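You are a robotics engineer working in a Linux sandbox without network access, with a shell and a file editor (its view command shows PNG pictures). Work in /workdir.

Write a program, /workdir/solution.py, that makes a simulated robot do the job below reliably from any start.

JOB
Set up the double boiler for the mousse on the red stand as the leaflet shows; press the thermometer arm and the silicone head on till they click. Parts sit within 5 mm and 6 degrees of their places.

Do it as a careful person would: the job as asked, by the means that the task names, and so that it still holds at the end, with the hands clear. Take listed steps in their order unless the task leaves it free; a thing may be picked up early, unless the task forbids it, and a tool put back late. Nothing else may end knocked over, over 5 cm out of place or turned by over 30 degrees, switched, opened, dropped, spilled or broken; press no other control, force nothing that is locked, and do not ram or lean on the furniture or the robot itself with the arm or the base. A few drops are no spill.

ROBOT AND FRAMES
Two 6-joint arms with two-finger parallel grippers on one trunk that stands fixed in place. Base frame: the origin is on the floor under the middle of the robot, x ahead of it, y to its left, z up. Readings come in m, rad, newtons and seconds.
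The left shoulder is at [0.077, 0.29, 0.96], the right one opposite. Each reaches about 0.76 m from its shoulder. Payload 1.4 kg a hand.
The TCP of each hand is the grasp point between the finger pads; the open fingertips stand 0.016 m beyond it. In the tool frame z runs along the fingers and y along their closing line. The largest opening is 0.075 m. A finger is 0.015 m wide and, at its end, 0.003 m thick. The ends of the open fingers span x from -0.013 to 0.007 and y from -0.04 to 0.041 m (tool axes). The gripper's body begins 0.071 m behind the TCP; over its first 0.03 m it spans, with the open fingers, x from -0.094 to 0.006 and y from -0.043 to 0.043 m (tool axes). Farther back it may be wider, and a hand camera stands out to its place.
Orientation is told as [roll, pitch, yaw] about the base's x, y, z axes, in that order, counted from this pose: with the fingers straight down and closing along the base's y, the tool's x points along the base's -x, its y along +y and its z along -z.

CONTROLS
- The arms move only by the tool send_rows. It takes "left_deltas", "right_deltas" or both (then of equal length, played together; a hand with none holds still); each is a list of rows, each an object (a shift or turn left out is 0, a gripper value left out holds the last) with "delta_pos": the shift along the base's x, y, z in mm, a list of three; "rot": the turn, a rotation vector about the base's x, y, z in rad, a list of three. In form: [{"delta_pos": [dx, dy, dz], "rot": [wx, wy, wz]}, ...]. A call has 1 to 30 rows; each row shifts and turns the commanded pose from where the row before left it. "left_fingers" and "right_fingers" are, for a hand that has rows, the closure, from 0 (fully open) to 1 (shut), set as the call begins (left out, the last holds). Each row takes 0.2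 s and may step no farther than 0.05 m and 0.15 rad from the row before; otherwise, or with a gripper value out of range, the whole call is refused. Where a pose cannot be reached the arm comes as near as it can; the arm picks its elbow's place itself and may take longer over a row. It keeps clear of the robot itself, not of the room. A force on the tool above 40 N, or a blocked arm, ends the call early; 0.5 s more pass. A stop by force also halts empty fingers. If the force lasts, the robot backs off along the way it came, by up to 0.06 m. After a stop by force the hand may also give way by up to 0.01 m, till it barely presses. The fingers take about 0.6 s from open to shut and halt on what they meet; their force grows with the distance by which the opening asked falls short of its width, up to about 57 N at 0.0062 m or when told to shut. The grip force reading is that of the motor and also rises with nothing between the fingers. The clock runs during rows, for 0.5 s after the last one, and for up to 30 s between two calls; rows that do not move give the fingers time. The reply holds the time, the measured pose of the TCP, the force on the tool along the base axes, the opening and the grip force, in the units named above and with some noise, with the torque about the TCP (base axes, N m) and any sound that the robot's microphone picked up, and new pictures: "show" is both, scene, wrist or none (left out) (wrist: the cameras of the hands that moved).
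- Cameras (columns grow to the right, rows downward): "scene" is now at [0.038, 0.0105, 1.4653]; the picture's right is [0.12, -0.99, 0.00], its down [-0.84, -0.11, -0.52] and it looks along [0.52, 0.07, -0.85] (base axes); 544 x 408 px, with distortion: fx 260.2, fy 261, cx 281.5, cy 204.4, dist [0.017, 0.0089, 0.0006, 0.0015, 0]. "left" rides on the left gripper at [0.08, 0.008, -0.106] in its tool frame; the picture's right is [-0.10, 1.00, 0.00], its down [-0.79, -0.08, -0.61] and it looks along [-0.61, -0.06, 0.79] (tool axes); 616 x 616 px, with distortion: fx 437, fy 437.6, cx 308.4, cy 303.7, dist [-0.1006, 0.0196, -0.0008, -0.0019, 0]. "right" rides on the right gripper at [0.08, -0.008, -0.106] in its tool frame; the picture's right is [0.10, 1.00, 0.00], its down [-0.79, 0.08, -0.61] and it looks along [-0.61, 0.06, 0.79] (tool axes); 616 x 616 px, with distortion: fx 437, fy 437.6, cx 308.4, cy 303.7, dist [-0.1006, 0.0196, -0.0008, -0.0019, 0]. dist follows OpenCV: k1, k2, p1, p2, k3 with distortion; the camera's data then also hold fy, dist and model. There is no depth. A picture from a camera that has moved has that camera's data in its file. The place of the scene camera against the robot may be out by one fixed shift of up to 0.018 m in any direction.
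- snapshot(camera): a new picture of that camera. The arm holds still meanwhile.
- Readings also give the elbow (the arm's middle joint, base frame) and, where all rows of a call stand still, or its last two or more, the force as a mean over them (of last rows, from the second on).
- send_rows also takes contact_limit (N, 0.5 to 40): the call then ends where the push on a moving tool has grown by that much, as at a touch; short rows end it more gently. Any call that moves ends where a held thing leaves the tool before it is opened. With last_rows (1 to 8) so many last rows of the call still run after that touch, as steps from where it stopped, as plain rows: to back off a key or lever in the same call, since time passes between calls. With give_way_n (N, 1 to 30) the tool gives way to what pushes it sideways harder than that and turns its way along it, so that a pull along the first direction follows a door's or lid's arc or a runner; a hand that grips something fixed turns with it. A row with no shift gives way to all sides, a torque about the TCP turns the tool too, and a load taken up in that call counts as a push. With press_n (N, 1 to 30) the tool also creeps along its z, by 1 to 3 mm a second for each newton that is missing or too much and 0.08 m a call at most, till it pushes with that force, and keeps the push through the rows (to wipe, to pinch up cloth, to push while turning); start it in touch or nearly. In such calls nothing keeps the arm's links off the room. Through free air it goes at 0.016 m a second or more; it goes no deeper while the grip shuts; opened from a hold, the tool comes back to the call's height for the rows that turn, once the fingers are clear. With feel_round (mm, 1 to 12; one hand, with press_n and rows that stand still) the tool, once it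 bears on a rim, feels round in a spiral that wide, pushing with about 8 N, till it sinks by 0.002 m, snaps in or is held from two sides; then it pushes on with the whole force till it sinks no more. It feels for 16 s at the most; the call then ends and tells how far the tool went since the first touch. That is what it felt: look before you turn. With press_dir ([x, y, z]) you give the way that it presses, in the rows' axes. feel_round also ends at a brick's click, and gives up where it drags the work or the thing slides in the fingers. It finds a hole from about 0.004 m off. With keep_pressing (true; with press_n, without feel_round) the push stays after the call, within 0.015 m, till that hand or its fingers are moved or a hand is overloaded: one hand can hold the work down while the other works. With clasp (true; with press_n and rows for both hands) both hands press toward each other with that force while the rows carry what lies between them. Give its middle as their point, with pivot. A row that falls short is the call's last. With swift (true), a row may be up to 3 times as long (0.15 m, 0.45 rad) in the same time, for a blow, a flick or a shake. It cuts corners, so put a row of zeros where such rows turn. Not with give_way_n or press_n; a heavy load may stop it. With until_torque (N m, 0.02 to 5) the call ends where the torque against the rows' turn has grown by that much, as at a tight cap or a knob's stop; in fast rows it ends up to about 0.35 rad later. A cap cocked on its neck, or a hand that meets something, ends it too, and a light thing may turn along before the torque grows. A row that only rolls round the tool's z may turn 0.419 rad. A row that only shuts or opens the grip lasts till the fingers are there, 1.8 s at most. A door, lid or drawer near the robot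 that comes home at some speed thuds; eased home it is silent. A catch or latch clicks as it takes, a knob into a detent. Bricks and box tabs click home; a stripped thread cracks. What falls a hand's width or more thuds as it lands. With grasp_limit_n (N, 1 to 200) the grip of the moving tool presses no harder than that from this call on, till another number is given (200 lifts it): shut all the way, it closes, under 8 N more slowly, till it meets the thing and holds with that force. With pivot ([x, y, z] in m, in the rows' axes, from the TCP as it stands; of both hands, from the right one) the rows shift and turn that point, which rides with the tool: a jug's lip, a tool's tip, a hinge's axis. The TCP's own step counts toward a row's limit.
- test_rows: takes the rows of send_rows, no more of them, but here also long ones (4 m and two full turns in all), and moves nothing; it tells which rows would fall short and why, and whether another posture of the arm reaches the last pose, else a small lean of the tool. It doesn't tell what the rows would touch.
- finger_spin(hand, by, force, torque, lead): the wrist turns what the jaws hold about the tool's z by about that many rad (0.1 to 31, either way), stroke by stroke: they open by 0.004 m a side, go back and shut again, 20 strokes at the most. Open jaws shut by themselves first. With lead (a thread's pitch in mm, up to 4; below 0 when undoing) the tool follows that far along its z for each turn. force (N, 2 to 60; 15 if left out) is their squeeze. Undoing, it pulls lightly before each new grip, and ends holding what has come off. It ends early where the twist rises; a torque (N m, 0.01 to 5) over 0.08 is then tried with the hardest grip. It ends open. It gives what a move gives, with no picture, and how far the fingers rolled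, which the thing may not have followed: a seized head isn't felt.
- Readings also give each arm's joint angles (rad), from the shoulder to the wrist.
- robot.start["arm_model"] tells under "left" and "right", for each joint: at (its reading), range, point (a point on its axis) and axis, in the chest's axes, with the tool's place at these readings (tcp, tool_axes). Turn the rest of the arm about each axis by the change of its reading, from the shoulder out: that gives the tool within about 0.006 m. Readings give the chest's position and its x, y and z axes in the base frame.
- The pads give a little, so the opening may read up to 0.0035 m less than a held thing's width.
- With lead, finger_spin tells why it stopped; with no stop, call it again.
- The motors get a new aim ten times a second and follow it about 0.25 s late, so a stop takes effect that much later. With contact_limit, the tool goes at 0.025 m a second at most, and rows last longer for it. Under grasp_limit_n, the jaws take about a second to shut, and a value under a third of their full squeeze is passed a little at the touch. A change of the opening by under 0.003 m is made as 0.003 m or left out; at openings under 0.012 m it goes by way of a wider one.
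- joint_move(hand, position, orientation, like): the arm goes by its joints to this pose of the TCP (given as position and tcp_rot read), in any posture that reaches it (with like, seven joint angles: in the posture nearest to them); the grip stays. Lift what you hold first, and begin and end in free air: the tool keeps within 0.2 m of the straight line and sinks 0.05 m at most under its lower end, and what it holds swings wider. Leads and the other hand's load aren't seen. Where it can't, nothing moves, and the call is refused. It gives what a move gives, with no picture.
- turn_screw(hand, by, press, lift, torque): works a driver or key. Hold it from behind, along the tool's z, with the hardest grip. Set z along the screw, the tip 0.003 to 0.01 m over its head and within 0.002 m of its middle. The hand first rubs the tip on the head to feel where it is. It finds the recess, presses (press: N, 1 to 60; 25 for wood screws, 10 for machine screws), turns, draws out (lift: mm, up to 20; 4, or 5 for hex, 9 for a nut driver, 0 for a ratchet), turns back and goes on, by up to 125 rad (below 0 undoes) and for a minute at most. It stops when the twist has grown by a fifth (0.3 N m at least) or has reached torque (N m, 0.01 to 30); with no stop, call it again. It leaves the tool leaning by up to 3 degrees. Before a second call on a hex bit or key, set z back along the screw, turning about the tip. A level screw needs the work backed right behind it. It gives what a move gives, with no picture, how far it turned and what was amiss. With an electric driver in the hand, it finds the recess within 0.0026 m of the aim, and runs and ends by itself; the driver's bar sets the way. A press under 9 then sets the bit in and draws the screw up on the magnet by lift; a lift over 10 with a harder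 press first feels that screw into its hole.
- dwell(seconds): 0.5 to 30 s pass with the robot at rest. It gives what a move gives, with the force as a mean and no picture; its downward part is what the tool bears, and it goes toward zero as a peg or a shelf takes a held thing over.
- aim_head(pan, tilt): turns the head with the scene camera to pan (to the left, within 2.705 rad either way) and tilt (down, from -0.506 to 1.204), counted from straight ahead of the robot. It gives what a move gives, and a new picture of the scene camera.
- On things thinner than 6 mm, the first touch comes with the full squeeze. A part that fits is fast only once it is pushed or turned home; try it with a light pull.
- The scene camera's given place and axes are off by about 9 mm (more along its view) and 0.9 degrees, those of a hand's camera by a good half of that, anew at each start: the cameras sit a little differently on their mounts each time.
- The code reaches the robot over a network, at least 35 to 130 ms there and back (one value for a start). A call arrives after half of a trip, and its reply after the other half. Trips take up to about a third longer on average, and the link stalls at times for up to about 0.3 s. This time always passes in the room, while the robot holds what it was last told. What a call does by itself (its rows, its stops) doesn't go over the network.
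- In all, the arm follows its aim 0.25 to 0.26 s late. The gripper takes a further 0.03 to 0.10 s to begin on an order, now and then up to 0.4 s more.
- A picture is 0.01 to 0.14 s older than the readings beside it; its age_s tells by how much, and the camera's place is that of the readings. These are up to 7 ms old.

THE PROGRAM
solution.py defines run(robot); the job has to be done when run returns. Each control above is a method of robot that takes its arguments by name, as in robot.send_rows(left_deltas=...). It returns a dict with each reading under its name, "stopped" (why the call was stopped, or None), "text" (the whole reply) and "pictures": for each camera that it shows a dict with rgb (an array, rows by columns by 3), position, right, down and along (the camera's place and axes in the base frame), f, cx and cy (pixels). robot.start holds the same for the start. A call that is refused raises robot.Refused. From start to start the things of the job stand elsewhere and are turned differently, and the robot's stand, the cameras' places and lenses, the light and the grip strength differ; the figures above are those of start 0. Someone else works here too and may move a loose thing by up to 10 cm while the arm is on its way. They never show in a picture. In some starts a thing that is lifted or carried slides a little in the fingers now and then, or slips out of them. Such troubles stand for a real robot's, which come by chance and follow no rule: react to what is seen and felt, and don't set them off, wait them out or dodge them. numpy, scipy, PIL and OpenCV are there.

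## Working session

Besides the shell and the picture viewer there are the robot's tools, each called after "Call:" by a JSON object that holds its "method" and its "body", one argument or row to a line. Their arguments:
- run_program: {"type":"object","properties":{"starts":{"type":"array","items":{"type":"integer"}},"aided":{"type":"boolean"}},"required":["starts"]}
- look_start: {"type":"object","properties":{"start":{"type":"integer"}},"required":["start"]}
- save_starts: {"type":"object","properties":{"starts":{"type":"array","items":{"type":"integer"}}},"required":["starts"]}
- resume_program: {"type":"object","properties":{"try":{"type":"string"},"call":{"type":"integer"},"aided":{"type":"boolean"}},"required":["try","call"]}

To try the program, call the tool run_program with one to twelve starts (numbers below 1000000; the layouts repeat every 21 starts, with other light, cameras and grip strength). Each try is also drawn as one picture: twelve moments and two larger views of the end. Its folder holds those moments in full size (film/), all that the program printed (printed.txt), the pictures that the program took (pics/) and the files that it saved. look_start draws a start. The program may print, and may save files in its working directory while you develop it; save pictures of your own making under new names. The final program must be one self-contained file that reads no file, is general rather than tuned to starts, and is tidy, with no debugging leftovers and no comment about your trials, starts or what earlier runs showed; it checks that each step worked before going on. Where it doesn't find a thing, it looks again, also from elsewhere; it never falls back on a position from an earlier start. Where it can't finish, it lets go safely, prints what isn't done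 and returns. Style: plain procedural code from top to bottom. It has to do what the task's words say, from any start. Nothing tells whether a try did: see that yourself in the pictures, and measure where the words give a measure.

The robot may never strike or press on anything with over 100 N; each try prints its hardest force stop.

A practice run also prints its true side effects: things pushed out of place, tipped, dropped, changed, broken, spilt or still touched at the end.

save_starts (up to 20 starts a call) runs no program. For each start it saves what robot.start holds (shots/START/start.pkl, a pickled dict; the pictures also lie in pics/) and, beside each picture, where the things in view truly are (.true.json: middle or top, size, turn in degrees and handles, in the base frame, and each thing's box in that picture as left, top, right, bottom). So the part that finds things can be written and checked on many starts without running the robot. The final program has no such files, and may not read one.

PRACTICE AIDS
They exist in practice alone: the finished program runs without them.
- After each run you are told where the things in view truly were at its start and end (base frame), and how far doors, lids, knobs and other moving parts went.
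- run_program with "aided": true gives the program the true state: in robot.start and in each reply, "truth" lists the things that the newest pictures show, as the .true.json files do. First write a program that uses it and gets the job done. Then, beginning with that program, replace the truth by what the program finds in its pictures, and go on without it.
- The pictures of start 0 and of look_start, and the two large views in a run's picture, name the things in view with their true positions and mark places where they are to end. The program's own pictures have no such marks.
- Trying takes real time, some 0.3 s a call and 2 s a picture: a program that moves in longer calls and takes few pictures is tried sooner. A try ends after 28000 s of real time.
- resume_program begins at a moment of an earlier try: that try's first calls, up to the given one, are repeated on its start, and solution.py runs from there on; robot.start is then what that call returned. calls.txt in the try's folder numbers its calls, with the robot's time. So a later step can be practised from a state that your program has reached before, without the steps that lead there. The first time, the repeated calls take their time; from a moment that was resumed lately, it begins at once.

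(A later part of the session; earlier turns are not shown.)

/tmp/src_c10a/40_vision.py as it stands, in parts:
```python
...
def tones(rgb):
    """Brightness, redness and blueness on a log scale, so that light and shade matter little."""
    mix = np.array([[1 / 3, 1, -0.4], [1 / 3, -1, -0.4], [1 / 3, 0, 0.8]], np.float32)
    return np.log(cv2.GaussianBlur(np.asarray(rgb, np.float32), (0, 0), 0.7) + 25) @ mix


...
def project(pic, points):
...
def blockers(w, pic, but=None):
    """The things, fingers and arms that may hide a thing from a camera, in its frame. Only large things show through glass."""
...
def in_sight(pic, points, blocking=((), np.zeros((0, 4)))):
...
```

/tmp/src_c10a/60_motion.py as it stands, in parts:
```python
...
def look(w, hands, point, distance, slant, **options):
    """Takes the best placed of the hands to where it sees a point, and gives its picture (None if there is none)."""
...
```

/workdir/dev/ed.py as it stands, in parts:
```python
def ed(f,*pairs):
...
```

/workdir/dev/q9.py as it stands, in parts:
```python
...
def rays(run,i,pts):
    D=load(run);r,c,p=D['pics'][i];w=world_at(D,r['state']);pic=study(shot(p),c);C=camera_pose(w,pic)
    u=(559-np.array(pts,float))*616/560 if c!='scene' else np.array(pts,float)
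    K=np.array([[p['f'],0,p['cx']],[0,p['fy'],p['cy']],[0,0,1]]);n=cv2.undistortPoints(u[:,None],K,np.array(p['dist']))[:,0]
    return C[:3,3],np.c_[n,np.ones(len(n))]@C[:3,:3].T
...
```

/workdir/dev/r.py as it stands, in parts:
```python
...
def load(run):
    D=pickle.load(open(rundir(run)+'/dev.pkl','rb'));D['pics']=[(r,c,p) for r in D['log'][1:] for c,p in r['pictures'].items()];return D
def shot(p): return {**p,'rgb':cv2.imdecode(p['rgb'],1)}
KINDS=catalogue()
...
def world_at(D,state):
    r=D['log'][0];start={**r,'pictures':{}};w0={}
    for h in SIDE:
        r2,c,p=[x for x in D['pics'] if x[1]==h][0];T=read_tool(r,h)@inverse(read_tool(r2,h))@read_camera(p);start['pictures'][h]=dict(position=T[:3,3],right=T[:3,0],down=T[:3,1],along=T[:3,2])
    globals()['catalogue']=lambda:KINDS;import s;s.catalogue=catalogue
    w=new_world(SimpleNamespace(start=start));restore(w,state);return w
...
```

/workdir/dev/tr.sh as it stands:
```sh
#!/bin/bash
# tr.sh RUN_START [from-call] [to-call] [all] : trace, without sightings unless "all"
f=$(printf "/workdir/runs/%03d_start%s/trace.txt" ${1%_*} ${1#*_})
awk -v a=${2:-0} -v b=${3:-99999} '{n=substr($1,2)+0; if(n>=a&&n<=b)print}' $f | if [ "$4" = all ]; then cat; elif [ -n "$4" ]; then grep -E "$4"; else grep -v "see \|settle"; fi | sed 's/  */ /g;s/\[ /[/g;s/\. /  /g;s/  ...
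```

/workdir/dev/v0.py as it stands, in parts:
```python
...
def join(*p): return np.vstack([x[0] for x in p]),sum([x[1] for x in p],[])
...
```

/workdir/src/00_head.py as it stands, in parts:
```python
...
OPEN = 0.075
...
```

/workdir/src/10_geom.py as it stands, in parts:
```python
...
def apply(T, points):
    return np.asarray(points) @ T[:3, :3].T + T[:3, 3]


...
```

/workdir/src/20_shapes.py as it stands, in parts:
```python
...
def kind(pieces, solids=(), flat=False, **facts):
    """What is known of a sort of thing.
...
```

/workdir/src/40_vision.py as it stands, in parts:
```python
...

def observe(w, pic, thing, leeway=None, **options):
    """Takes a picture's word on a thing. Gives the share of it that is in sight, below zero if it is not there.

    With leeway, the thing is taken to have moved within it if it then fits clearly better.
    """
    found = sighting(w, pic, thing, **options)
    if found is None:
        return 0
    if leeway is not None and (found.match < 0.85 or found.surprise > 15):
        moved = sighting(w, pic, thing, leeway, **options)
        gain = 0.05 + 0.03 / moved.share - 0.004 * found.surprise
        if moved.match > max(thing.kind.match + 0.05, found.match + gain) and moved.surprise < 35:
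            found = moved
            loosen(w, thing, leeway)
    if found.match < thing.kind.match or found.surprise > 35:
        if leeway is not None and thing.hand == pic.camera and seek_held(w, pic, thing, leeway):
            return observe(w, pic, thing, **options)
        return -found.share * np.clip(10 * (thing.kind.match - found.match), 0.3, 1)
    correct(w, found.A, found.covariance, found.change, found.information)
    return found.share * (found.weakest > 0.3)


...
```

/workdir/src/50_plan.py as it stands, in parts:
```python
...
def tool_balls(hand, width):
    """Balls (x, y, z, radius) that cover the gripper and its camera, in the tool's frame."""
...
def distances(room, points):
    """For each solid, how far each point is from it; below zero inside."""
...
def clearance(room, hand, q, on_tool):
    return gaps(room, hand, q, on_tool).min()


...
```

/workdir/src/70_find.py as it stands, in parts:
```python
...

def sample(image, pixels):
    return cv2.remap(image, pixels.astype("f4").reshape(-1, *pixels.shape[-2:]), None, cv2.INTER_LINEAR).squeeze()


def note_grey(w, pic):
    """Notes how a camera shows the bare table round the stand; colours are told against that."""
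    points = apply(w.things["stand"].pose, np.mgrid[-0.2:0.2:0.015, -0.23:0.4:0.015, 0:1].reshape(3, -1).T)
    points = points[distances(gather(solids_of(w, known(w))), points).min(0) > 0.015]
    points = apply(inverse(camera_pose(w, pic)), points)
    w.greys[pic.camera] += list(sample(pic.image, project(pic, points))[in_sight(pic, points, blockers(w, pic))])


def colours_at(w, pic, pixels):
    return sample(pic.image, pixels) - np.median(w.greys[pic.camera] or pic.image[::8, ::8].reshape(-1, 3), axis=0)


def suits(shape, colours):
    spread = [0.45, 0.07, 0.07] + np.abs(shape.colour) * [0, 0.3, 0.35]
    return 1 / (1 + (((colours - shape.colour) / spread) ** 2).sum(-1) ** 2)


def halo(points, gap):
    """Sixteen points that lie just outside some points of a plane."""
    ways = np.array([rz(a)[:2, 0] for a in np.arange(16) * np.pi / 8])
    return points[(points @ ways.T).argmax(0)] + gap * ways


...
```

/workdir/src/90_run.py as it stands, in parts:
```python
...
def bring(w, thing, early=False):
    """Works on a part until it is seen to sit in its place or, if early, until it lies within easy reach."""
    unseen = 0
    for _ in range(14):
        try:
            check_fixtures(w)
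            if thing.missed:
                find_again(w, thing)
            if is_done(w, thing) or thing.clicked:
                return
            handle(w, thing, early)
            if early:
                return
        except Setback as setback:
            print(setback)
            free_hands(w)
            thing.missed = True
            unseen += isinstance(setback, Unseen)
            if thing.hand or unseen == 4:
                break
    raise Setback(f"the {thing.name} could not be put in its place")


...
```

View /workdir/runs/038_start108/film.png

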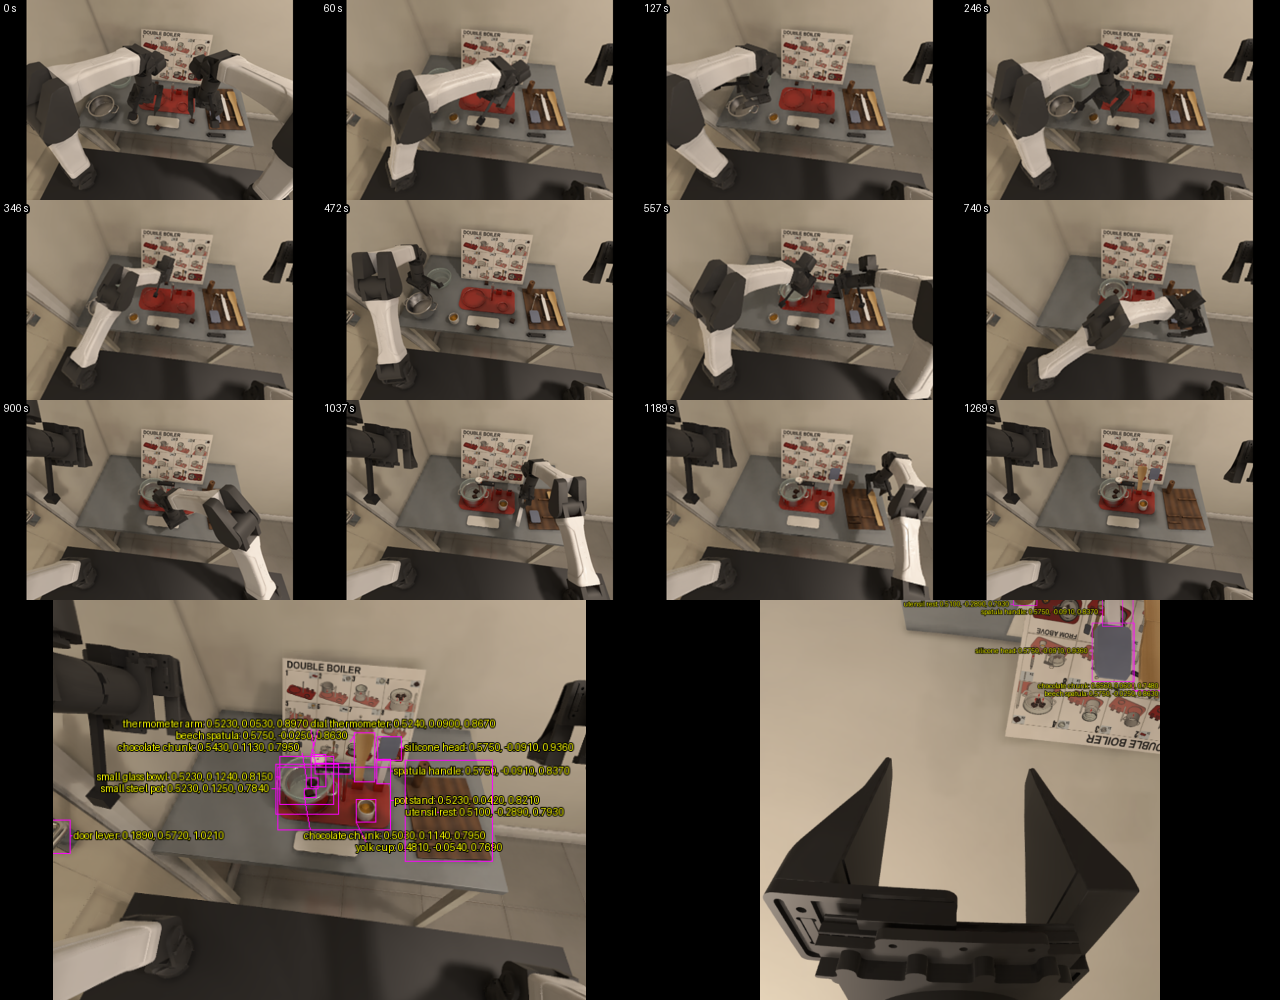

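```bash
cd /workdir/dev; W=130 ./tr.sh 38_108 41 100 'see .* chunk 1' | head -40; python3 r.py 38_108 "[18,19,20,21,22,23,24,26]" 4 300 "chunk 1"
```

```text
[44 p18] see l18 chunk 1 m0.88 w0.81 s1 sh0.78 [-1.5 0.2 -2.5] [-0 0.3 0.7]
[46 p19] see l19 chunk 1 m0.20 w0.00 s1 sh1.00 [-0.2 0 0.6] [0.3 -0.2 -0 ]
[46 p19] see l19 chunk 1 m0.65 w0.48 s16 sh0.99 wide [3.9 -10.4 22 ] [0.8 9.7 -0.3]
[49 p20] see l20 chunk 1 m0.30 w0.18 s1 sh1.00 [2.1 -0.3 -0.2] [0.1 -1.8 0.4]
[49 p20] see l20 chunk 1 m0.64 w0.57 s15 sh0.92 wide [25.4 1.6 12.6] [-0.3 5.3 -2.7]
[51 p21] see l21 chunk 1 m0.39 w0.17 s0 sh0.76 [0.9 -0.3 -0.2] [-1.3 -1.3 -0.9]
[51 p21] see l21 chunk 1 m0.73 w0.61 s12 sh1.00 wide [-0.8 -22.4 5.7] [11 -8 -3.3]
[54 p22] see l22 chunk 1 m0.52 w0.38 s4 sh1.00 [-1.8 1.9 -1.4] [0 0.5 -0 ]
[54 p22] see l22 chunk 1 m0.74 w0.65 s3 sh1.00 wide [9.2 1.4 4.2] [-1.8 8.5 -4.6]
[56 p23] see l23 chunk 1 m0.63 w0.54 s6 sh0.86 [6.3 -1.2 -9.4] [-0.9 -3.5 -0.3]
[56 p23] see l23 chunk 1 m0.73 w0.67 s2 sh1.00 wide [-1.7 -3.1 -7.4] [-3 -7.7 0.5]
[59 p24] see l24 chunk 1 m0.56 w0.24 s4 sh0.73 [9.2 -3 -0 ] [-0.5 -6.6 -2.3]
[59 p24] see l24 chunk 1 m0.71 w0.61 s1 sh0.78 wide [6.9 -1.5 1.7] [1.3 3.1 -1.1]
[61 p25] see l25 chunk 1 m0.76 w0.72 s1 sh1.00 [1.8 0.4 -2.7] [1.1 -1.3 0.3]
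[61 p25] see l25 chunk 1 m0.70 w0.60 s3 sh1.00 wide [-6.7 -1.2 -2.5] [-2.3 -5.7 -8.9]
[63 p26] see l26 chunk 1 m0.42 w0.37 s0 sh0.73 [-0 -0 -0.2] [-0.2 0.3 -0.2]
[63 p26] see l26 chunk 1 m0.73 w0.70 s1 sh0.63 wide [5.1 -1.2 -4.9] [0.9 -1.8 1.3]
[66 p27] see l27 chunk 1 m0.69 w0.29 s1 sh0.54 [-3.4 1.1 -0.5] [-0.1 2.1 1 ]
[66 p27] see l27 chunk 1 m0.67 w0.57 s0 sh0.97 wide [-2.9 3.2 1.2] [1 -3.3 1.4]
[68 p28] see l28 chunk 1 m0.48 w0.45 s0 sh0.66 [0.2 0.1 -0.2] [0 0.6 0.4]
[68 p28] see l28 chunk 1 m0.64 w0.55 s2 sh0.74 wide [4 -3.8 3.1] [7.9 -7.7 4 ]
[71 p29] see l29 chunk 1 m0.58 w0.43 s2 sh0.86 [-0.6 5.2 4.1] [0.9 -0.3 0.1]
[71 p29] see l29 chunk 1 m0.68 w0.64 s0 sh0.66 wide [-1.1 -0 -0.2] [-0.9 0.7 1.1]
[73 p30] see l30 chunk 1 m0.69 w0.52 s0 sh0.62 [0.9 -0.5 -1.9] [1.2 0.3 0.7]
[73 p30] see l30 chunk 1 m0.75 w0.68 s0 sh0.71 wide [0.6 1.2 -0.8] [2.1 1.7 0.6]
[76 p31] see l31 chunk 1 m0.55 w0.43 s0 sh0.63 [0.1 0.1 -0.1] [0.1 0.2 0 ]
[76 p31] see l31 chunk 1 m0.70 w0.64 s0 sh0.90 wide [-3.4 -3.3 1.7] [-1.9 1.3 0.1]
[79 p32] see l32 chunk 1 m0.47 w0.42 s0 sh0.79 [0.1 -0.4 -0.3] [-0.3 0.3 -0.2]
[79 p32] see l32 chunk 1 m0.60 w0.43 s1 sh0.59 wide [2.1 -3.2 0.9] [-3.6 -2.6 -3.1]
[81 p33] see l33 chunk 1 m0.55 w0.48 s0 sh0.73 [-0.3 1 1 ] [0.4 0.1 0.3]
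[81 p33] see l33 chunk 1 m0.70 w0.60 s1 sh0.90 wide [-3 7.6 0.5] [-0.2 6 -0.9]
[83 p34] see l34 chunk 1 m0.57 w0.45 s0 sh0.90 [0.6 0.2 -0.3] [-0.1 -1.4 -0.4]
[83 p34] see l34 chunk 1 m0.71 w0.56 s2 sh1.00 wide [-7.1 1.2 0.5] [-4.5 -4.2 -4.7]
[85 p35] see l35 chunk 1 m0.47 w0.39 s0 sh1.00 [-0.3 0.2 0.3] [0.1 -0.1 0.2]
[85 p35] see l35 chunk 1 m0.73 w0.62 s2 sh1.00 wide [-4.9 -1.6 -0.1] [2.4 -8.9 4.8]
[87 p36] see l36 chunk 1 m0.71 w0.55 s11 sh1.00 [0.5 -0.1 -4.3] [0.2 -1.3 1.2]
[87 p36] see l36 chunk 1 m0.73 w0.62 s1 sh1.00 wide [-2.9 -0.1 -1.9] [-1.1 -7.9 0.5]
[97 p37] see l37 chunk 1 m0.54 w0.35 s0 sh1.00 [0.7 -0 -0.3] [0 -0.2 0.3]
[97 p37] see l37 chunk 1 m0.75 w0.66 s2 sh1.00 wide [9.2 3.5 4.5] [1.4 3.5 -2.2]
[99 p38] see l38 chunk 1 m0.75 w0.54 s14 sh0.48 [9.7 1.2 -12.1] [-2 -4.7 -0.9]
```

View /workdir/dev/v.jpg

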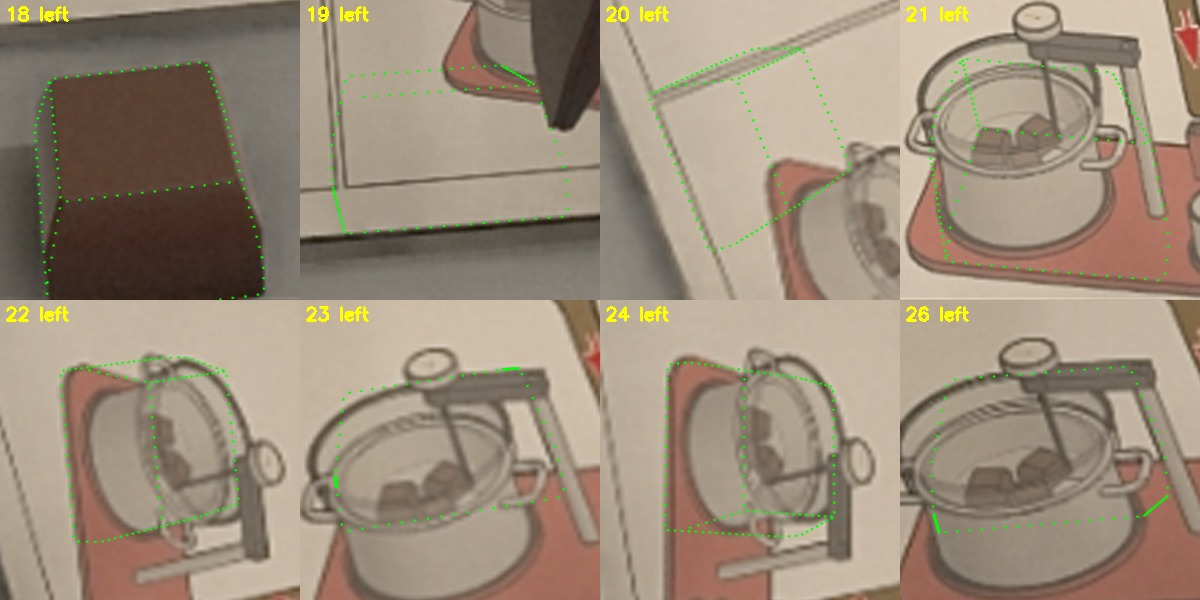

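```bash
cd /workdir/dev; cat > q17.py <<'EOF'
# colour of logged sightings
from r import *
import collections
S=collections.defaultdict(list)
for run in sys.argv[1:]:
    D=load(run);best={}
    for e in D['ev']:
        if e[0]>=0 and ((e[0],e[1]) not in best or e[3]>best[e[0],e[1]][1]): best[e[0],e[1]]=e[2:]
    first=[i for i,r in enumerate(D['log']) if 'surveyed' in r][0];t0=D['log'][first]['t']
    for i,(r,c,p) in enumerate(D['pics']):
        if c=='scene' or 'state' not in r or r['t']<=t0: continue
        names=[n for (j,n) in best if j==i and KINDS[n].grips and best[j,n][1]>.55 and r['state']['things'][n][0] is not None and not r['state']['things'][n][1]]
        if not names or r['state']['things']['stand'][0] is None: continue
        w=world_at(D,r['state']);s=shot(p);pic=SimpleNamespace(camera=c,image=tones(s['rgb'])[:458],dist=s['dist'],focal=np.array([s['f'],s['fy']]),centre=np.array([s['cx'],s['cy']]))
        for n in names:
            t=w.things[n];T,m=best[i,n];core=apply(T,t.kind.core);free=in_sight(pic,core,blockers(w,pic,t))
            if free.sum()<10: continue
            inside=suits(t.kind,colours_at(w,pic,project(pic,core)))[free].mean()
            S[n.rstrip('123 '),t.on_stand].append((round(float(inside),2),round(float(m),2),run,i))
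for k,v in sorted(S.items()):
    v.sort();print(k,len(v),'plain %.2f'%suits(KINDS[k[0]+' 1'*(k[0]=='chunk')],np.zeros(3)),np.percentile([x[0] for x in v],[2,10,50]).round(2),' '.join('%.2f/%.2f@%s:%d'%x for x in v[:7]))
print([x[:2]+x[3:] for x in S['chunk',False] if x[2]=='38_108'])
EOF
timeout 570 python3 q17.py 38_108 36_81 36_82 36_67 36_77 36_65 36_104 36_90 36_96 36_105 36_64 36_66 36_70 | cut -c1-900
```

```text
('beech spatula', False) 72 plain 0.04 [0.75 0.9  0.94] 0.71/0.97@36_105:195 0.74/0.99@36_67:154 0.76/1.00@36_105:194 0.87/1.00@36_67:153 0.88/0.96@36_82:128 0.89/0.85@36_96:202 0.89/0.92@36_96:203
('beech spatula', True) 46 plain 0.04 [0.36 0.46 0.6 ] 0.35/0.95@36_64:137 0.36/0.84@36_66:155 0.38/0.85@36_104:144 0.44/0.90@36_64:138 0.46/0.93@36_81:176 0.47/0.88@36_65:147 0.47/0.88@36_81:177
('bowl', False) 24 plain 1.00 [0.44 0.56 0.88] 0.42/0.90@36_64:31 0.46/0.96@36_64:30 0.52/0.77@36_77:33 0.66/0.80@36_96:45 0.66/0.97@36_96:44 0.70/0.97@36_77:32 0.78/0.91@36_82:29
('bowl', True) 89 plain 1.00 [0.32 0.38 0.53] 0.28/0.92@36_64:138 0.30/0.85@36_96:277 0.33/0.91@36_77:149 0.34/0.90@36_64:39 0.35/0.75@36_96:253 0.35/0.76@36_96:257 0.36/0.83@36_96:280
('chunk', False) 133 plain 0.03 [0.04 0.07 0.68] 0.01/0.64@36_81:67 0.02/0.64@38_108:20 0.03/0.65@38_108:19 0.04/0.69@38_108:39 0.04/0.74@38_108:45 0.05/0.76@38_108:47 0.05/0.80@38_108:42
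('chunk', True) 326 plain 0.03 [0.46 0.58 0.82] 0.12/0.80@36_96:98 0.15/0.87@36_66:58 0.38/0.96@36_104:145 0.40/0.93@36_105:98 0.45/0.93@36_105:116 0.46/0.92@36_96:292 0.46/0.93@36_104:49
('cup', False) 39 plain 0.02 [0.03 0.04 0.14] 0.03/0.91@36_77:79 0.03/0.93@36_104:74 0.04/0.81@36_67:75 0.04/0.84@36_77:78 0.04/0.85@36_67:69 0.04/0.89@36_82:74 0.04/0.95@36_66:80
('cup', True) 122 plain 0.02 [0.05 0.12 0.32] 0.02/0.72@36_77:86 0.03/0.69@36_96:109 0.04/0.68@36_67:84 0.06/0.87@36_70:88 0.06/0.90@38_108:108 0.08/0.72@36_81:104 0.08/0.88@36_104:81
('pot', False) 26 plain 0.90 [0.62 0.67 0.74] 0.60/0.64@36_96:35 0.64/0.89@36_77:20 0.66/0.86@36_77:21 0.68/0.82@36_105:22 0.70/0.80@36_67:19 0.70/0.83@36_64:21 0.70/0.85@36_67:18
('pot', True) 180 plain 0.90 [0.25 0.34 0.55] 0.17/0.68@36_67:165 0.18/0.62@36_81:29 0.19/0.61@36_104:35 0.24/0.67@36_96:287 0.25/0.72@36_67:35 0.26/0.71@36_66:43 0.28/0.63@36_96:242
('silicone head', False) 89 plain 0.54 [0.92 0.93 0.97] 0.85/0.95@36_64:119 0.90/0.93@36_104:121 0.92/0.87@36_96:247 0.92/0.90@36_96:201 0.92/0.94@36_96:184 0.92/0.95@36_77:128 0.93/0.92@36_96:169
('silicone head', True) 43 plain 0.54 [0.35 0.42 0.87] 0.30/0.88@36_66:139 0.36/0.98@38_108:183 0.40/0.97@36_64:127 0.42/0.89@36_67:142 0.42/0.89@36_81:166 0.44/0.90@36_104:133 0.52/0.87@36_90:144
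('spatula handle', False) 63 plain 0.25 [0.23 0.64 0.95] 0.00/0.82@36_96:203 0.22/0.57@36_96:264 0.25/0.59@36_96:187 0.26/0.64@36_96:276 0.58/0.78@36_96:247 0.62/0.79@36_96:242 0.64/0.99@36_81:144
('spatula handle', True) 106 plain 0.25 [0.08 0.11 0.68] 0.06/0.94@36_66:139 0.07/0.97@38_108:183 0.08/0.93@36_66:137 0.08/0.96@36_104:133 0.08/0.96@38_108:177 0.09/0.82@36_104:131 0.09/0.86@36_104:129
('thermometer', False) 48 plain 1.00 [0.13 0.15 0.46] 0.10/0.89@38_108:114 0.13/0.74@36_67:96 0.13/0.83@36_66:102 0.14/0.86@36_67:98 0.14/0.88@36_67:99 0.15/0.86@36_66:101 0.16/0.90@36_67:97
('thermometer', True) 74 plain 1.00 [0.13 0.16 0.3 ] 0.11/0.90@36_77:149 0.13/0.89@36_64:138 0.13/0.90@36_104:145 0.14/0.92@36_67:166 0.15/0.89@36_66:155 0.16/0.81@36_66:117 0.16/0.85@36_70:154
('thermometer arm', False) 34 plain 0.09 [0.26 0.41 0.82] 0.25/0.84@36_96:111 0.26/0.80@36_96:110 0.36/0.75@36_104:84 0.36/1.00@36_66:91 0.54/0.89@36_105:134 0.57/0.85@36_66:92 0.58/0.92@36_105:133
('thermometer arm', True) 156 plain 0.09 [0.44 0.62 0.87] 0.36/0.79@36_66:100 0.38/0.89@36_70:112 0.42/0.84@36_64:106 0.44/0.92@36_104:91 0.44/0.92@36_65:92 0.47/0.92@38_108:126 0.49/0.78@36_67:112
[(0.02, 0.64, 20), (0.03, 0.65, 19), (0.04, 0.69, 39), (0.04, 0.74, 45), (0.05, 0.76, 47), (0.05, 0.8, 42), (0.06, 0.65, 40), (0.06, 0.69, 27), (0.06, 0.73, 21), (0.06, 0.73, 35), (0.07, 0.6, 32), (0.07, 0.68, 48), (0.07, 0.7, 33), (0.07, 0.71, 24), (0.07, 0.71, 43), (0.07, 0.74, 22), (0.07, 0.75, 37), (0.07, 0.76, 38), (0.07, 0.81, 46), (0.08, 0.64, 28), (0.08, 0.68, 29), (0.08, 0.7, 31), (0.08, 0.71, 34), (0.08, 0.73, 23), (0.08, 0.76, 25), (0.09, 0.7, 41), (0.09, 0.73, 36), (0.09, 0.75, 30), (0.1, 0.73, 26), (0.14, 0.81, 44), (0.37, 0.91, 73), (0.6, 0.88, 18), (0.6, 0.9, 74), (0.95, 0.85, 88), (0.95, 0.86, 87)]
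```

```bash
cd /workdir/dev; cat > /tmp/e.py <<'EOF'
from ed import ed
ed('40', '''    if found.match < thing.kind.match or found.surprise > 35:
''','''    if discoloured(w, pic, thing, found):
        return -found.share
    if found.match < thing.kind.match or found.surprise > 35:
''',
'''def observe(w, pic, thing, leeway=None, **options):''','''def sample(image, pixels):
    return cv2.remap(image, pixels.astype("f4").reshape(-1, *pixels.shape[-2:]), None, cv2.INTER_LINEAR).squeeze()


def colours_at(w, pic, pixels):
    return sample(pic.image, pixels) - np.median(w.greys[pic.camera] or pic.image[::8, ::8].reshape(-1, 3), axis=0)


def suits(shape, colours):
    spread = [0.45, 0.07, 0.07] + np.abs(shape.colour) * [0, 0.3, 0.35]
    return 1 / (1 + (((colours - shape.colour) / spread) ** 2).sum(-1) ** 2)


def discoloured(w, pic, thing, found):
    """Whether the outline of a loose part of one colour has caught on something of another, such as a printed drawing."""
    shape, core = thing.kind, apply(found.T, thing.kind.core)
    if thing.hand or thing.on_stand or shape.vessel or not shape.grips or not any(shape.colour):
        return False
    seen = in_sight(pic, core, blockers(w, pic, thing))
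    return found.match < 0.88 and suits(shape, colours_at(w, pic, project(pic, core))) @ seen < 0.18 * seen.sum()


def observe(w, pic, thing, leeway=None, **options):''')
ed('70', ('def sample(image','def note_grey'),'', ('def colours_at','def halo'),'')
ed('90','''            thing.missed = True
''','''            thing.missed, thing.lost = True, thing.lost or not thing.on_stand
''')
EOF
cat ed.py; PYTHONPATH=. python3 /tmp/e.py; grep -n -B3 -A3 "def note_grey\|def halo" ../src/70_find.py; W=150 ./tr.sh 38_107 0 600 'FOUND th.* arm|AGAIN|SETBACK' | head -30; cat q14.py
```

```text
def ed(f,*pairs):
    import glob
    f=glob.glob('/workdir/src/'+f+'*')[0] if f[0].isdigit() else '/workdir/'+f
    s=open(f).read()
    for a,b in zip(pairs[::2],pairs[1::2]):
        if isinstance(a,tuple):
            i=s.index(a[0]);j=s.index(a[1],i+1) if a[1] else len(s);s=s[:i]+b+s[j:]
        else:
            assert s.count(a)==1,(f,s.count(a),a);s=s.replace(a,b)
    open(f,'w').write(s)
51-    return things[-1].seen if things else 0
52-
53-
54:def note_grey(w, pic):
55-    """Notes how a camera shows the bare table round the stand; colours are told against that."""
56-    points = apply(w.things["stand"].pose, np.mgrid[-0.2:0.2:0.015, -0.23:0.4:0.015, 0:1].reshape(3, -1).T)
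57-    points = points[distances(gather(solids_of(w, known(w))), points).min(0) > 0.015]
--
59-    w.greys[pic.camera] += list(sample(pic.image, project(pic, points))[in_sight(pic, points, blockers(w, pic))])
60-
61-
62:def halo(points, gap):
63-    """Sixteen points that lie just outside some points of a plane."""
64-    ways = np.array([rz(a)[:2, 0] for a in np.arange(16) * np.pi / 8])
65-    return points[(points @ ways.T).argmax(0)] + gap * ways
[35 p14] FOUND th arm right 14 [667.3 -318.5 746.5] [0.85] tilt 1
[228 p89] SETBACK the th arm slipped out of the fingers
[228 p89] AGAIN th arm
[232 p91] FOUND th arm scene 91 [587.5 -283.4 746.9] [] tilt 0
[236 p93] FOUND th arm right 93 [581.2 -283.7 754.4] [0.66] tilt 92
[238 p94] FOUND th arm right 94 [585 -280.5 748 ] [0.84] tilt 89
[270 p110] SETBACK the th arm is not to be seen
[270 p110] AGAIN th arm
[275 p112] FOUND th arm scene 112 [238.3 110.7 750.3] [] tilt 91
[285 p117] FOUND th arm left 117 [583.7 -279.6 750.2] [0.66] tilt 89
[307 p128] FOUND th arm right 128 [584.9 -280.4 749.2] [0.67] tilt 90
[313 p131] SETBACK the th arm is not to be seen
[313 p131] AGAIN th arm
[315 p132] FOUND th arm right 132 [583.1 -281.5 750.5] [0.6] tilt 22
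[319 p134] FOUND th arm right 134 [584.8 -280 749.2] [0.69] tilt 89
[354 p151] FOUND th arm right 151 [585.2 -280 749.4] [0.6] tilt 92
[358 p153] FOUND th arm right 153 [583.5 -281.1 749.4] [0.73] tilt 91
[360 p154] SETBACK the th arm is not to be seen
[360 p154] AGAIN th arm
[379 p163] FOUND th arm right 163 [584.4 -279.3 749.7] [0.64] tilt 90
[385 p166] FOUND th arm right 166 [584.8 -279.6 749.8] [0.76] tilt 89
[401 p174] FOUND th arm right 174 [584.7 -279.6 749 ] [0.62] tilt 90
[407 p177] SETBACK the th arm is not to be seen
[407 p177] SETBACK the th arm could not be put in its place
[424 p181] SETBACK the sp handle slipped out of the fingers
[425 p181] AGAIN sp handle
[433 p185] AGAIN done sp handle [-14 40.9 -108.3] 
[496 p204] SETBACK the silicone head slipped out of the fingers
[496 p204] AGAIN silicone head
[502 p207] AGAIN done silicone head [-4 -18 -153.3] 
# q14.py RUN name "[pics]": search afresh in logged pictures; then plan
from r import *
D=load(sys.argv[1]);n=sys.argv[2];ims=[]
for i in eval(sys.argv[3]):
    r,c,p=D['pics'][i];w=world_at(D,r['state']);pic=study(shot(p),c);t=w.things[n];forget(t);t0=time.time();take_stock(w,pic,[t])
    if t.pose is None: print(i,'none');continue
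    print(i,np.round(t.merits,2),middle_of(w,t)*1000,'up',pose_of(w,t)[2,:3],f'{time.time()-t0:.1f}s');last=w
    ims.append(overlay(p,c,[(n,inverse(camera_pose(w,pic))@pose_of(w,t),1)],str(i),zoom=0,size=330))
if ims: grid(ims[:12],4)
if sys.argv[4:]:
    w=last;w.clutter=0;t=w.things[n];m=choose_move(w,t);print(m.hand,m.grip.centre,m.gap,m.stop)
```

```bash
cd /workdir/dev; W=150 ./tr.sh 38_107 236 246 'see .* th arm' | awk '{k=$4; n[k]++; if (n[k]<=9) print}' | head -40; python3 r.py 38_107 "[92,93,94,95,96,97]" 3 400 raw; grep -n -A32 "^def viewpoints" ../src/60_motion.py;  grep -n -A22 "^def look(" ../src/60_motion.py
```

```text
123:def viewpoints(w, hand, point, distance, slant, liking=None, but=()):
124-    """The best posture from which a hand's camera has a free view of a point, and its cost.
125-
126-    distance and slant (from straight above) are ranges; liking adds a cost by direction and posture.
127-    """
128-    count = 2500
129-    around, slant = w.rng.uniform(-np.pi, np.pi, count), w.rng.uniform(*slant, count)
130-    turns = Rotation.from_euler("ZYZ", np.c_[around, np.pi - slant, w.rng.uniform(-np.pi, np.pi, count)]).as_matrix()
131-    rays, cameras = turns[:, :, 2], np.tile(np.eye(4), (count, 1, 1))
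132-    cameras[:, :3, :3] = turns @ rx(-0.3)
133-    cameras[:, :3, 3] = point - rays * w.rng.uniform(*distance, (count, 1))
134-    q = joints_for(hand, cameras @ inverse(camera_mount(w, hand)))
135-    costs = strain(w, hand, q) + 0.4 * np.linalg.norm(q - true_joints(w, hand), axis=1)
136-    costs += liking(rays, q) if liking else 0
137-    room, other = surroundings(w, hand), OTHER[hand]
138-    sight = gather(solids_of(w, [thing for thing in known(w) if thing.name not in but])
139-                   + ball_solids(arm_balls(other, true_joints(w, other), tool_balls(other, w.arms[other].width)), 0))
140-    for k in np.argsort(costs)[:400]:
141-        if np.isfinite(costs[k]) and clearance(room, hand, q[k], tool_balls(hand, OPEN)) > 0.035:
142-            way = np.linspace(point - 0.03 * rays[k], cameras[k, :3, 3], 40)
143-            if w.clutter or distances(sight, way).min() > 0.004:
144-                return q[k], costs[k]
145-    return None, np.inf
146-
147-
148-def look(w, hands, point, distance, slant, **options):
149-    """Takes the best placed of the hands to where it sees a point, and gives its picture (None if there is none)."""
150-    views = {hand: viewpoints(w, hand, point, distance, slant, **options) for hand in hands if not w.arms[hand].held}
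151-    hand = min(views, key=lambda h: views[h][1])
152-    if views[hand][0] is None:
153-        return None
154-    travel(w, hand, views[hand][0], **closure(hand, OPEN))
155-    return photograph(w, hand)[0]
148:def look(w, hands, point, distance, slant, **options):
149-    """Takes the best placed of the hands to where it sees a point, and gives its picture (None if there is none)."""
150-    views = {hand: viewpoints(w, hand, point, distance, slant, **options) for hand in hands if not w.arms[hand].held}
151-    hand = min(views, key=lambda h: views[h][1])
152-    if views[hand][0] is None:
153-        return None
154-    travel(w, hand, views[hand][0], **closure(hand, OPEN))
155-    return photograph(w, hand)[0]
156-
157-
```

View /workdir/dev/v.jpg

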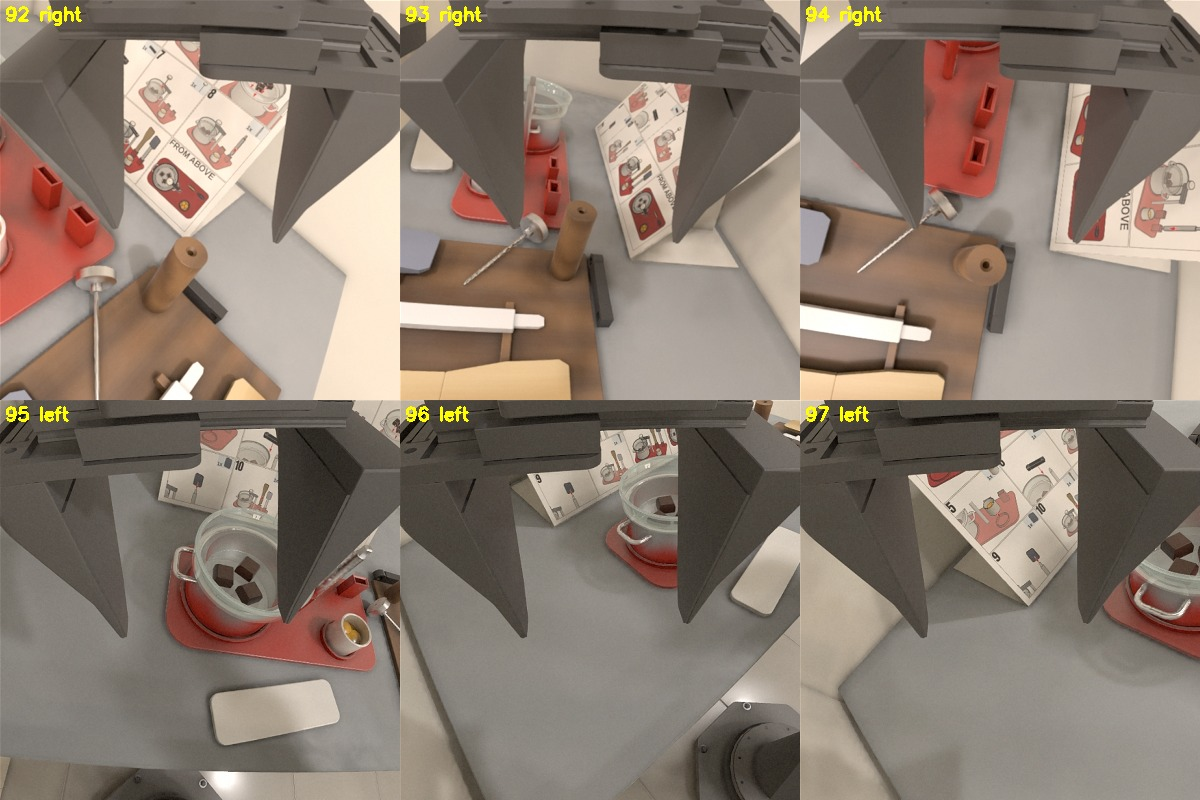

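```bash
cd /workdir/dev; grep -c "discoloured" ../src/40_vision.py; grep -n "thing.lost or not thing.on_stand" ../src/90_run.py; cat > /tmp/e.py <<'EOF'
from ed import ed
ed('60', ('    for k in np.argsort(costs)[:400]:','def look('), '''    best = None, np.inf
    for k in np.argsort(costs)[:400]:
        if costs[k] < best[1] and clearance(room, hand, q[k], tool_balls(hand, OPEN)) > 0.035:
            way = np.linspace(point - 0.03 * rays[k], cameras[k, :3, 3], 40)
            if distances(sight, way).min() > 0.004:
                return q[k], costs[k]
            if w.clutter and best[0] is None:
                best = q[k], costs[k] + 1.5
    return best


''',
'''    distance and slant (from straight above) are ranges; liking adds a cost by direction and posture.
''','''    distance and slant (from straight above) are ranges; liking adds a cost by direction and posture.
    During a search, a blocked view is better than none.
''')
ed('70','''        ray = None
        for _ in range(3):''','''        ray = None
        for _ in range(5):''')
EOF
PYTHONPATH=. python3 /tmp/e.py; sed -n 1,121p ../src/60_motion.py; ./mk.sh
```

```text
2
55:            thing.missed, thing.lost = True, thing.lost or not thing.on_stand
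# ---------------------------------------------------------------- moving the soft arms

def load_lead(w, hand, q, push, carried):
    """How far the motors' aim must lie off a posture to carry the held thing and to push down by `push` newtons."""
    thing = w.arms[hand].held
    if not thing:
        return np.zeros(6)
    middle, foot = apply(forward(hand, q) @ thing.pose, [thing.kind.middle, np.zeros(3)])
    weight = 9.81 * thing.kind.mass * carried
    return (weight * jacobian(hand, q, middle)[2] - push * jacobian(hand, q, foot)[2]) / STIFFNESS


def drive(w, hand, path, push=0.0, carried=1.0, **options):
    """Takes an arm through true joint angles, each joint led by what its friction asks. False if it was stopped."""
    arm = w.arms[hand]
    last, way, slack, aims = true_joints(w, hand), np.zeros(6), arm.slack, [arm.aim]
    free_run = np.maximum(0.003 - w.x[arm.at + BACKLASH], 0.001)
    for q, force in zip(path, np.broadcast_to(push, len(path))):
        way = np.clip(way + (q - last) / 0.0022, -1, 1)
        slack = np.clip(slack + (q - last) / free_run, -1, 1)
        lead = load_lead(w, hand, q, force, carried)
        burden = np.eye(6)[1] * (weight_torque(hand, q) - 8.5) / 1000
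        friction = arm.friction + 1.75 * burden
        lead += arm.bias - 0.55 * burden + (np.clip(lead, -friction, friction) if force > 5 else friction * way)
        aim = np.clip(q - joint_error(w, hand, q, slack) + lead, LOWEST - [0, 0, 0.12, 0.045, 0.05, 0.05], HIGHEST + 0.04)
        step = untwist(inverse(forward(hand, aims[-1])) @ forward(hand, aim))
        pieces = int(max(np.linalg.norm(step[:3]) / 0.047, np.linalg.norm(step[3:]) / 0.143)) + 1
        aims += list(np.linspace(aims[-1], aim, pieces + 1)[1:])
        last = q
    frames = [forward(hand, aim) for aim in aims]
    rows = [{"delta_pos": (1000 * (b - a)[:3, 3]).tolist(), "rot": untwist(b @ inverse(a))[3:].tolist()}
            for a, b in zip(frames, frames[1:])]
    for i in range(0, len(rows), 30):
        if not send(w, {hand: rows[i:i + 30]}, **options)["whole"]:
            return False
    arm.aim, arm.way = aims[-1], way
    return True


def drive_freely(w, hand, path, **options):
    """A move through free air; where it ends tells how the joints' friction is hereabouts.

    How far a nearly straight arm is stretched varies by chance, so that part of the shortfall tells nothing.
    """
    arm = w.arms[hand]
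    if not drive(w, hand, path + path[-1:], **options):
        return False
    short, elbow = path[-1] - true_joints(w, hand), path[-1][2]
    chance = 0.019 / np.sin(elbow - 0.24) * (elbow < 1.2)
    short = np.clip(short - STRETCH * np.clip(STRETCH @ short, -chance, chance), -0.03, 0.03)
    arm.bias = np.clip(arm.bias + 0.35 * short, -MOST_BIAS, MOST_BIAS)
    arm.friction = np.clip(arm.friction + 0.2 * short * arm.way, 0.6 * FRICTION, 2 * FRICTION)
    return True


def line(w, hand, T, step=0.008):
    """Joint angles along the straight way to a tool frame."""
    now = tool_pose(w, hand)
    change = untwist(inverse(now) @ T)
    count = int(max(np.linalg.norm(change[:3]) / step, np.linalg.norm(change[3:]) / (8 * step))) + 1
    return [within_range(w, hand, now @ twist(change * (i + 1) / count)) for i in range(count)]


def miss(w, hand, T, point):
    """How far a point of the tool is from where the frame T would have it."""
    return apply(tool_pose(w, hand), point) - apply(T, point)


def settle(w, hand, T, point, play, height=0.002, relent=0.125):
    """Nudges the tool toward a frame until a point on it is within `play` of its place sideways, asking less each time."""
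    arm, goal = w.arms[hand], within_range(w, hand, T)
    before, far_off = (arm.bias, arm.friction), 0
    for i in range(8):
        off = miss(w, hand, T, point)
        turn = np.linalg.norm(untwist(inverse(forward(hand, goal)) @ tool_pose(w, hand))[3:])
        if max(np.linalg.norm(off[:2]) / play, abs(off[2]) / height, turn / (0.01 + 5 * play)) < 1 + i * relent:
            return True
        far_off = far_off + 1 if np.linalg.norm(off) > 0.005 else 0
        if far_off > 3 or not drive_freely(w, hand, line(w, hand, T)):
            break
    arm.bias, arm.friction = before
    return np.linalg.norm(miss(w, hand, T, point)) < 3 * play + 0.001


def closure(hand, width):
    return {hand + "_fingers": float(np.clip(1 - width / OPEN, 0, 1))}


def check_hold(w, hand):
    arm = w.arms[hand]
    if arm.held and arm.width < min(arm.grip.width - 0.002, 0.6 * arm.hold_width):
        thing, arm.held = arm.held, None
        set_pose(w, thing, pose_of(w, thing), 0)
        thing.missed = thing.lost = True
        raise Setback(f"the {thing.name} slipped out of the fingers")


def travel(w, hand, goal, **options):
    """Takes an arm to a posture round all obstacles; the other arm makes room first if it has to."""
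    other = OTHER[hand]
    far_off = np.abs(true_joints(w, other) - parked(other)).max() > 0.2
    for _ in range(3):
        try:
            path = route(w, hand, goal)
        except Setback:
            if not far_off or w.arms[other].held:
                raise
            far_off = False
            drive_freely(w, other, route(w, other, parked(other)))
            continue
        arrived = drive_freely(w, hand, path, **options)
        check_hold(w, hand)
        if arrived:
            return
    raise Setback(f"the {hand} arm was stopped on its way")


def park(w, hand):
    if np.abs(true_joints(w, hand) - parked(hand)).max() > 0.2 and not w.arms[hand].held:
        travel(w, hand, parked(hand))

2293 solution.py
```

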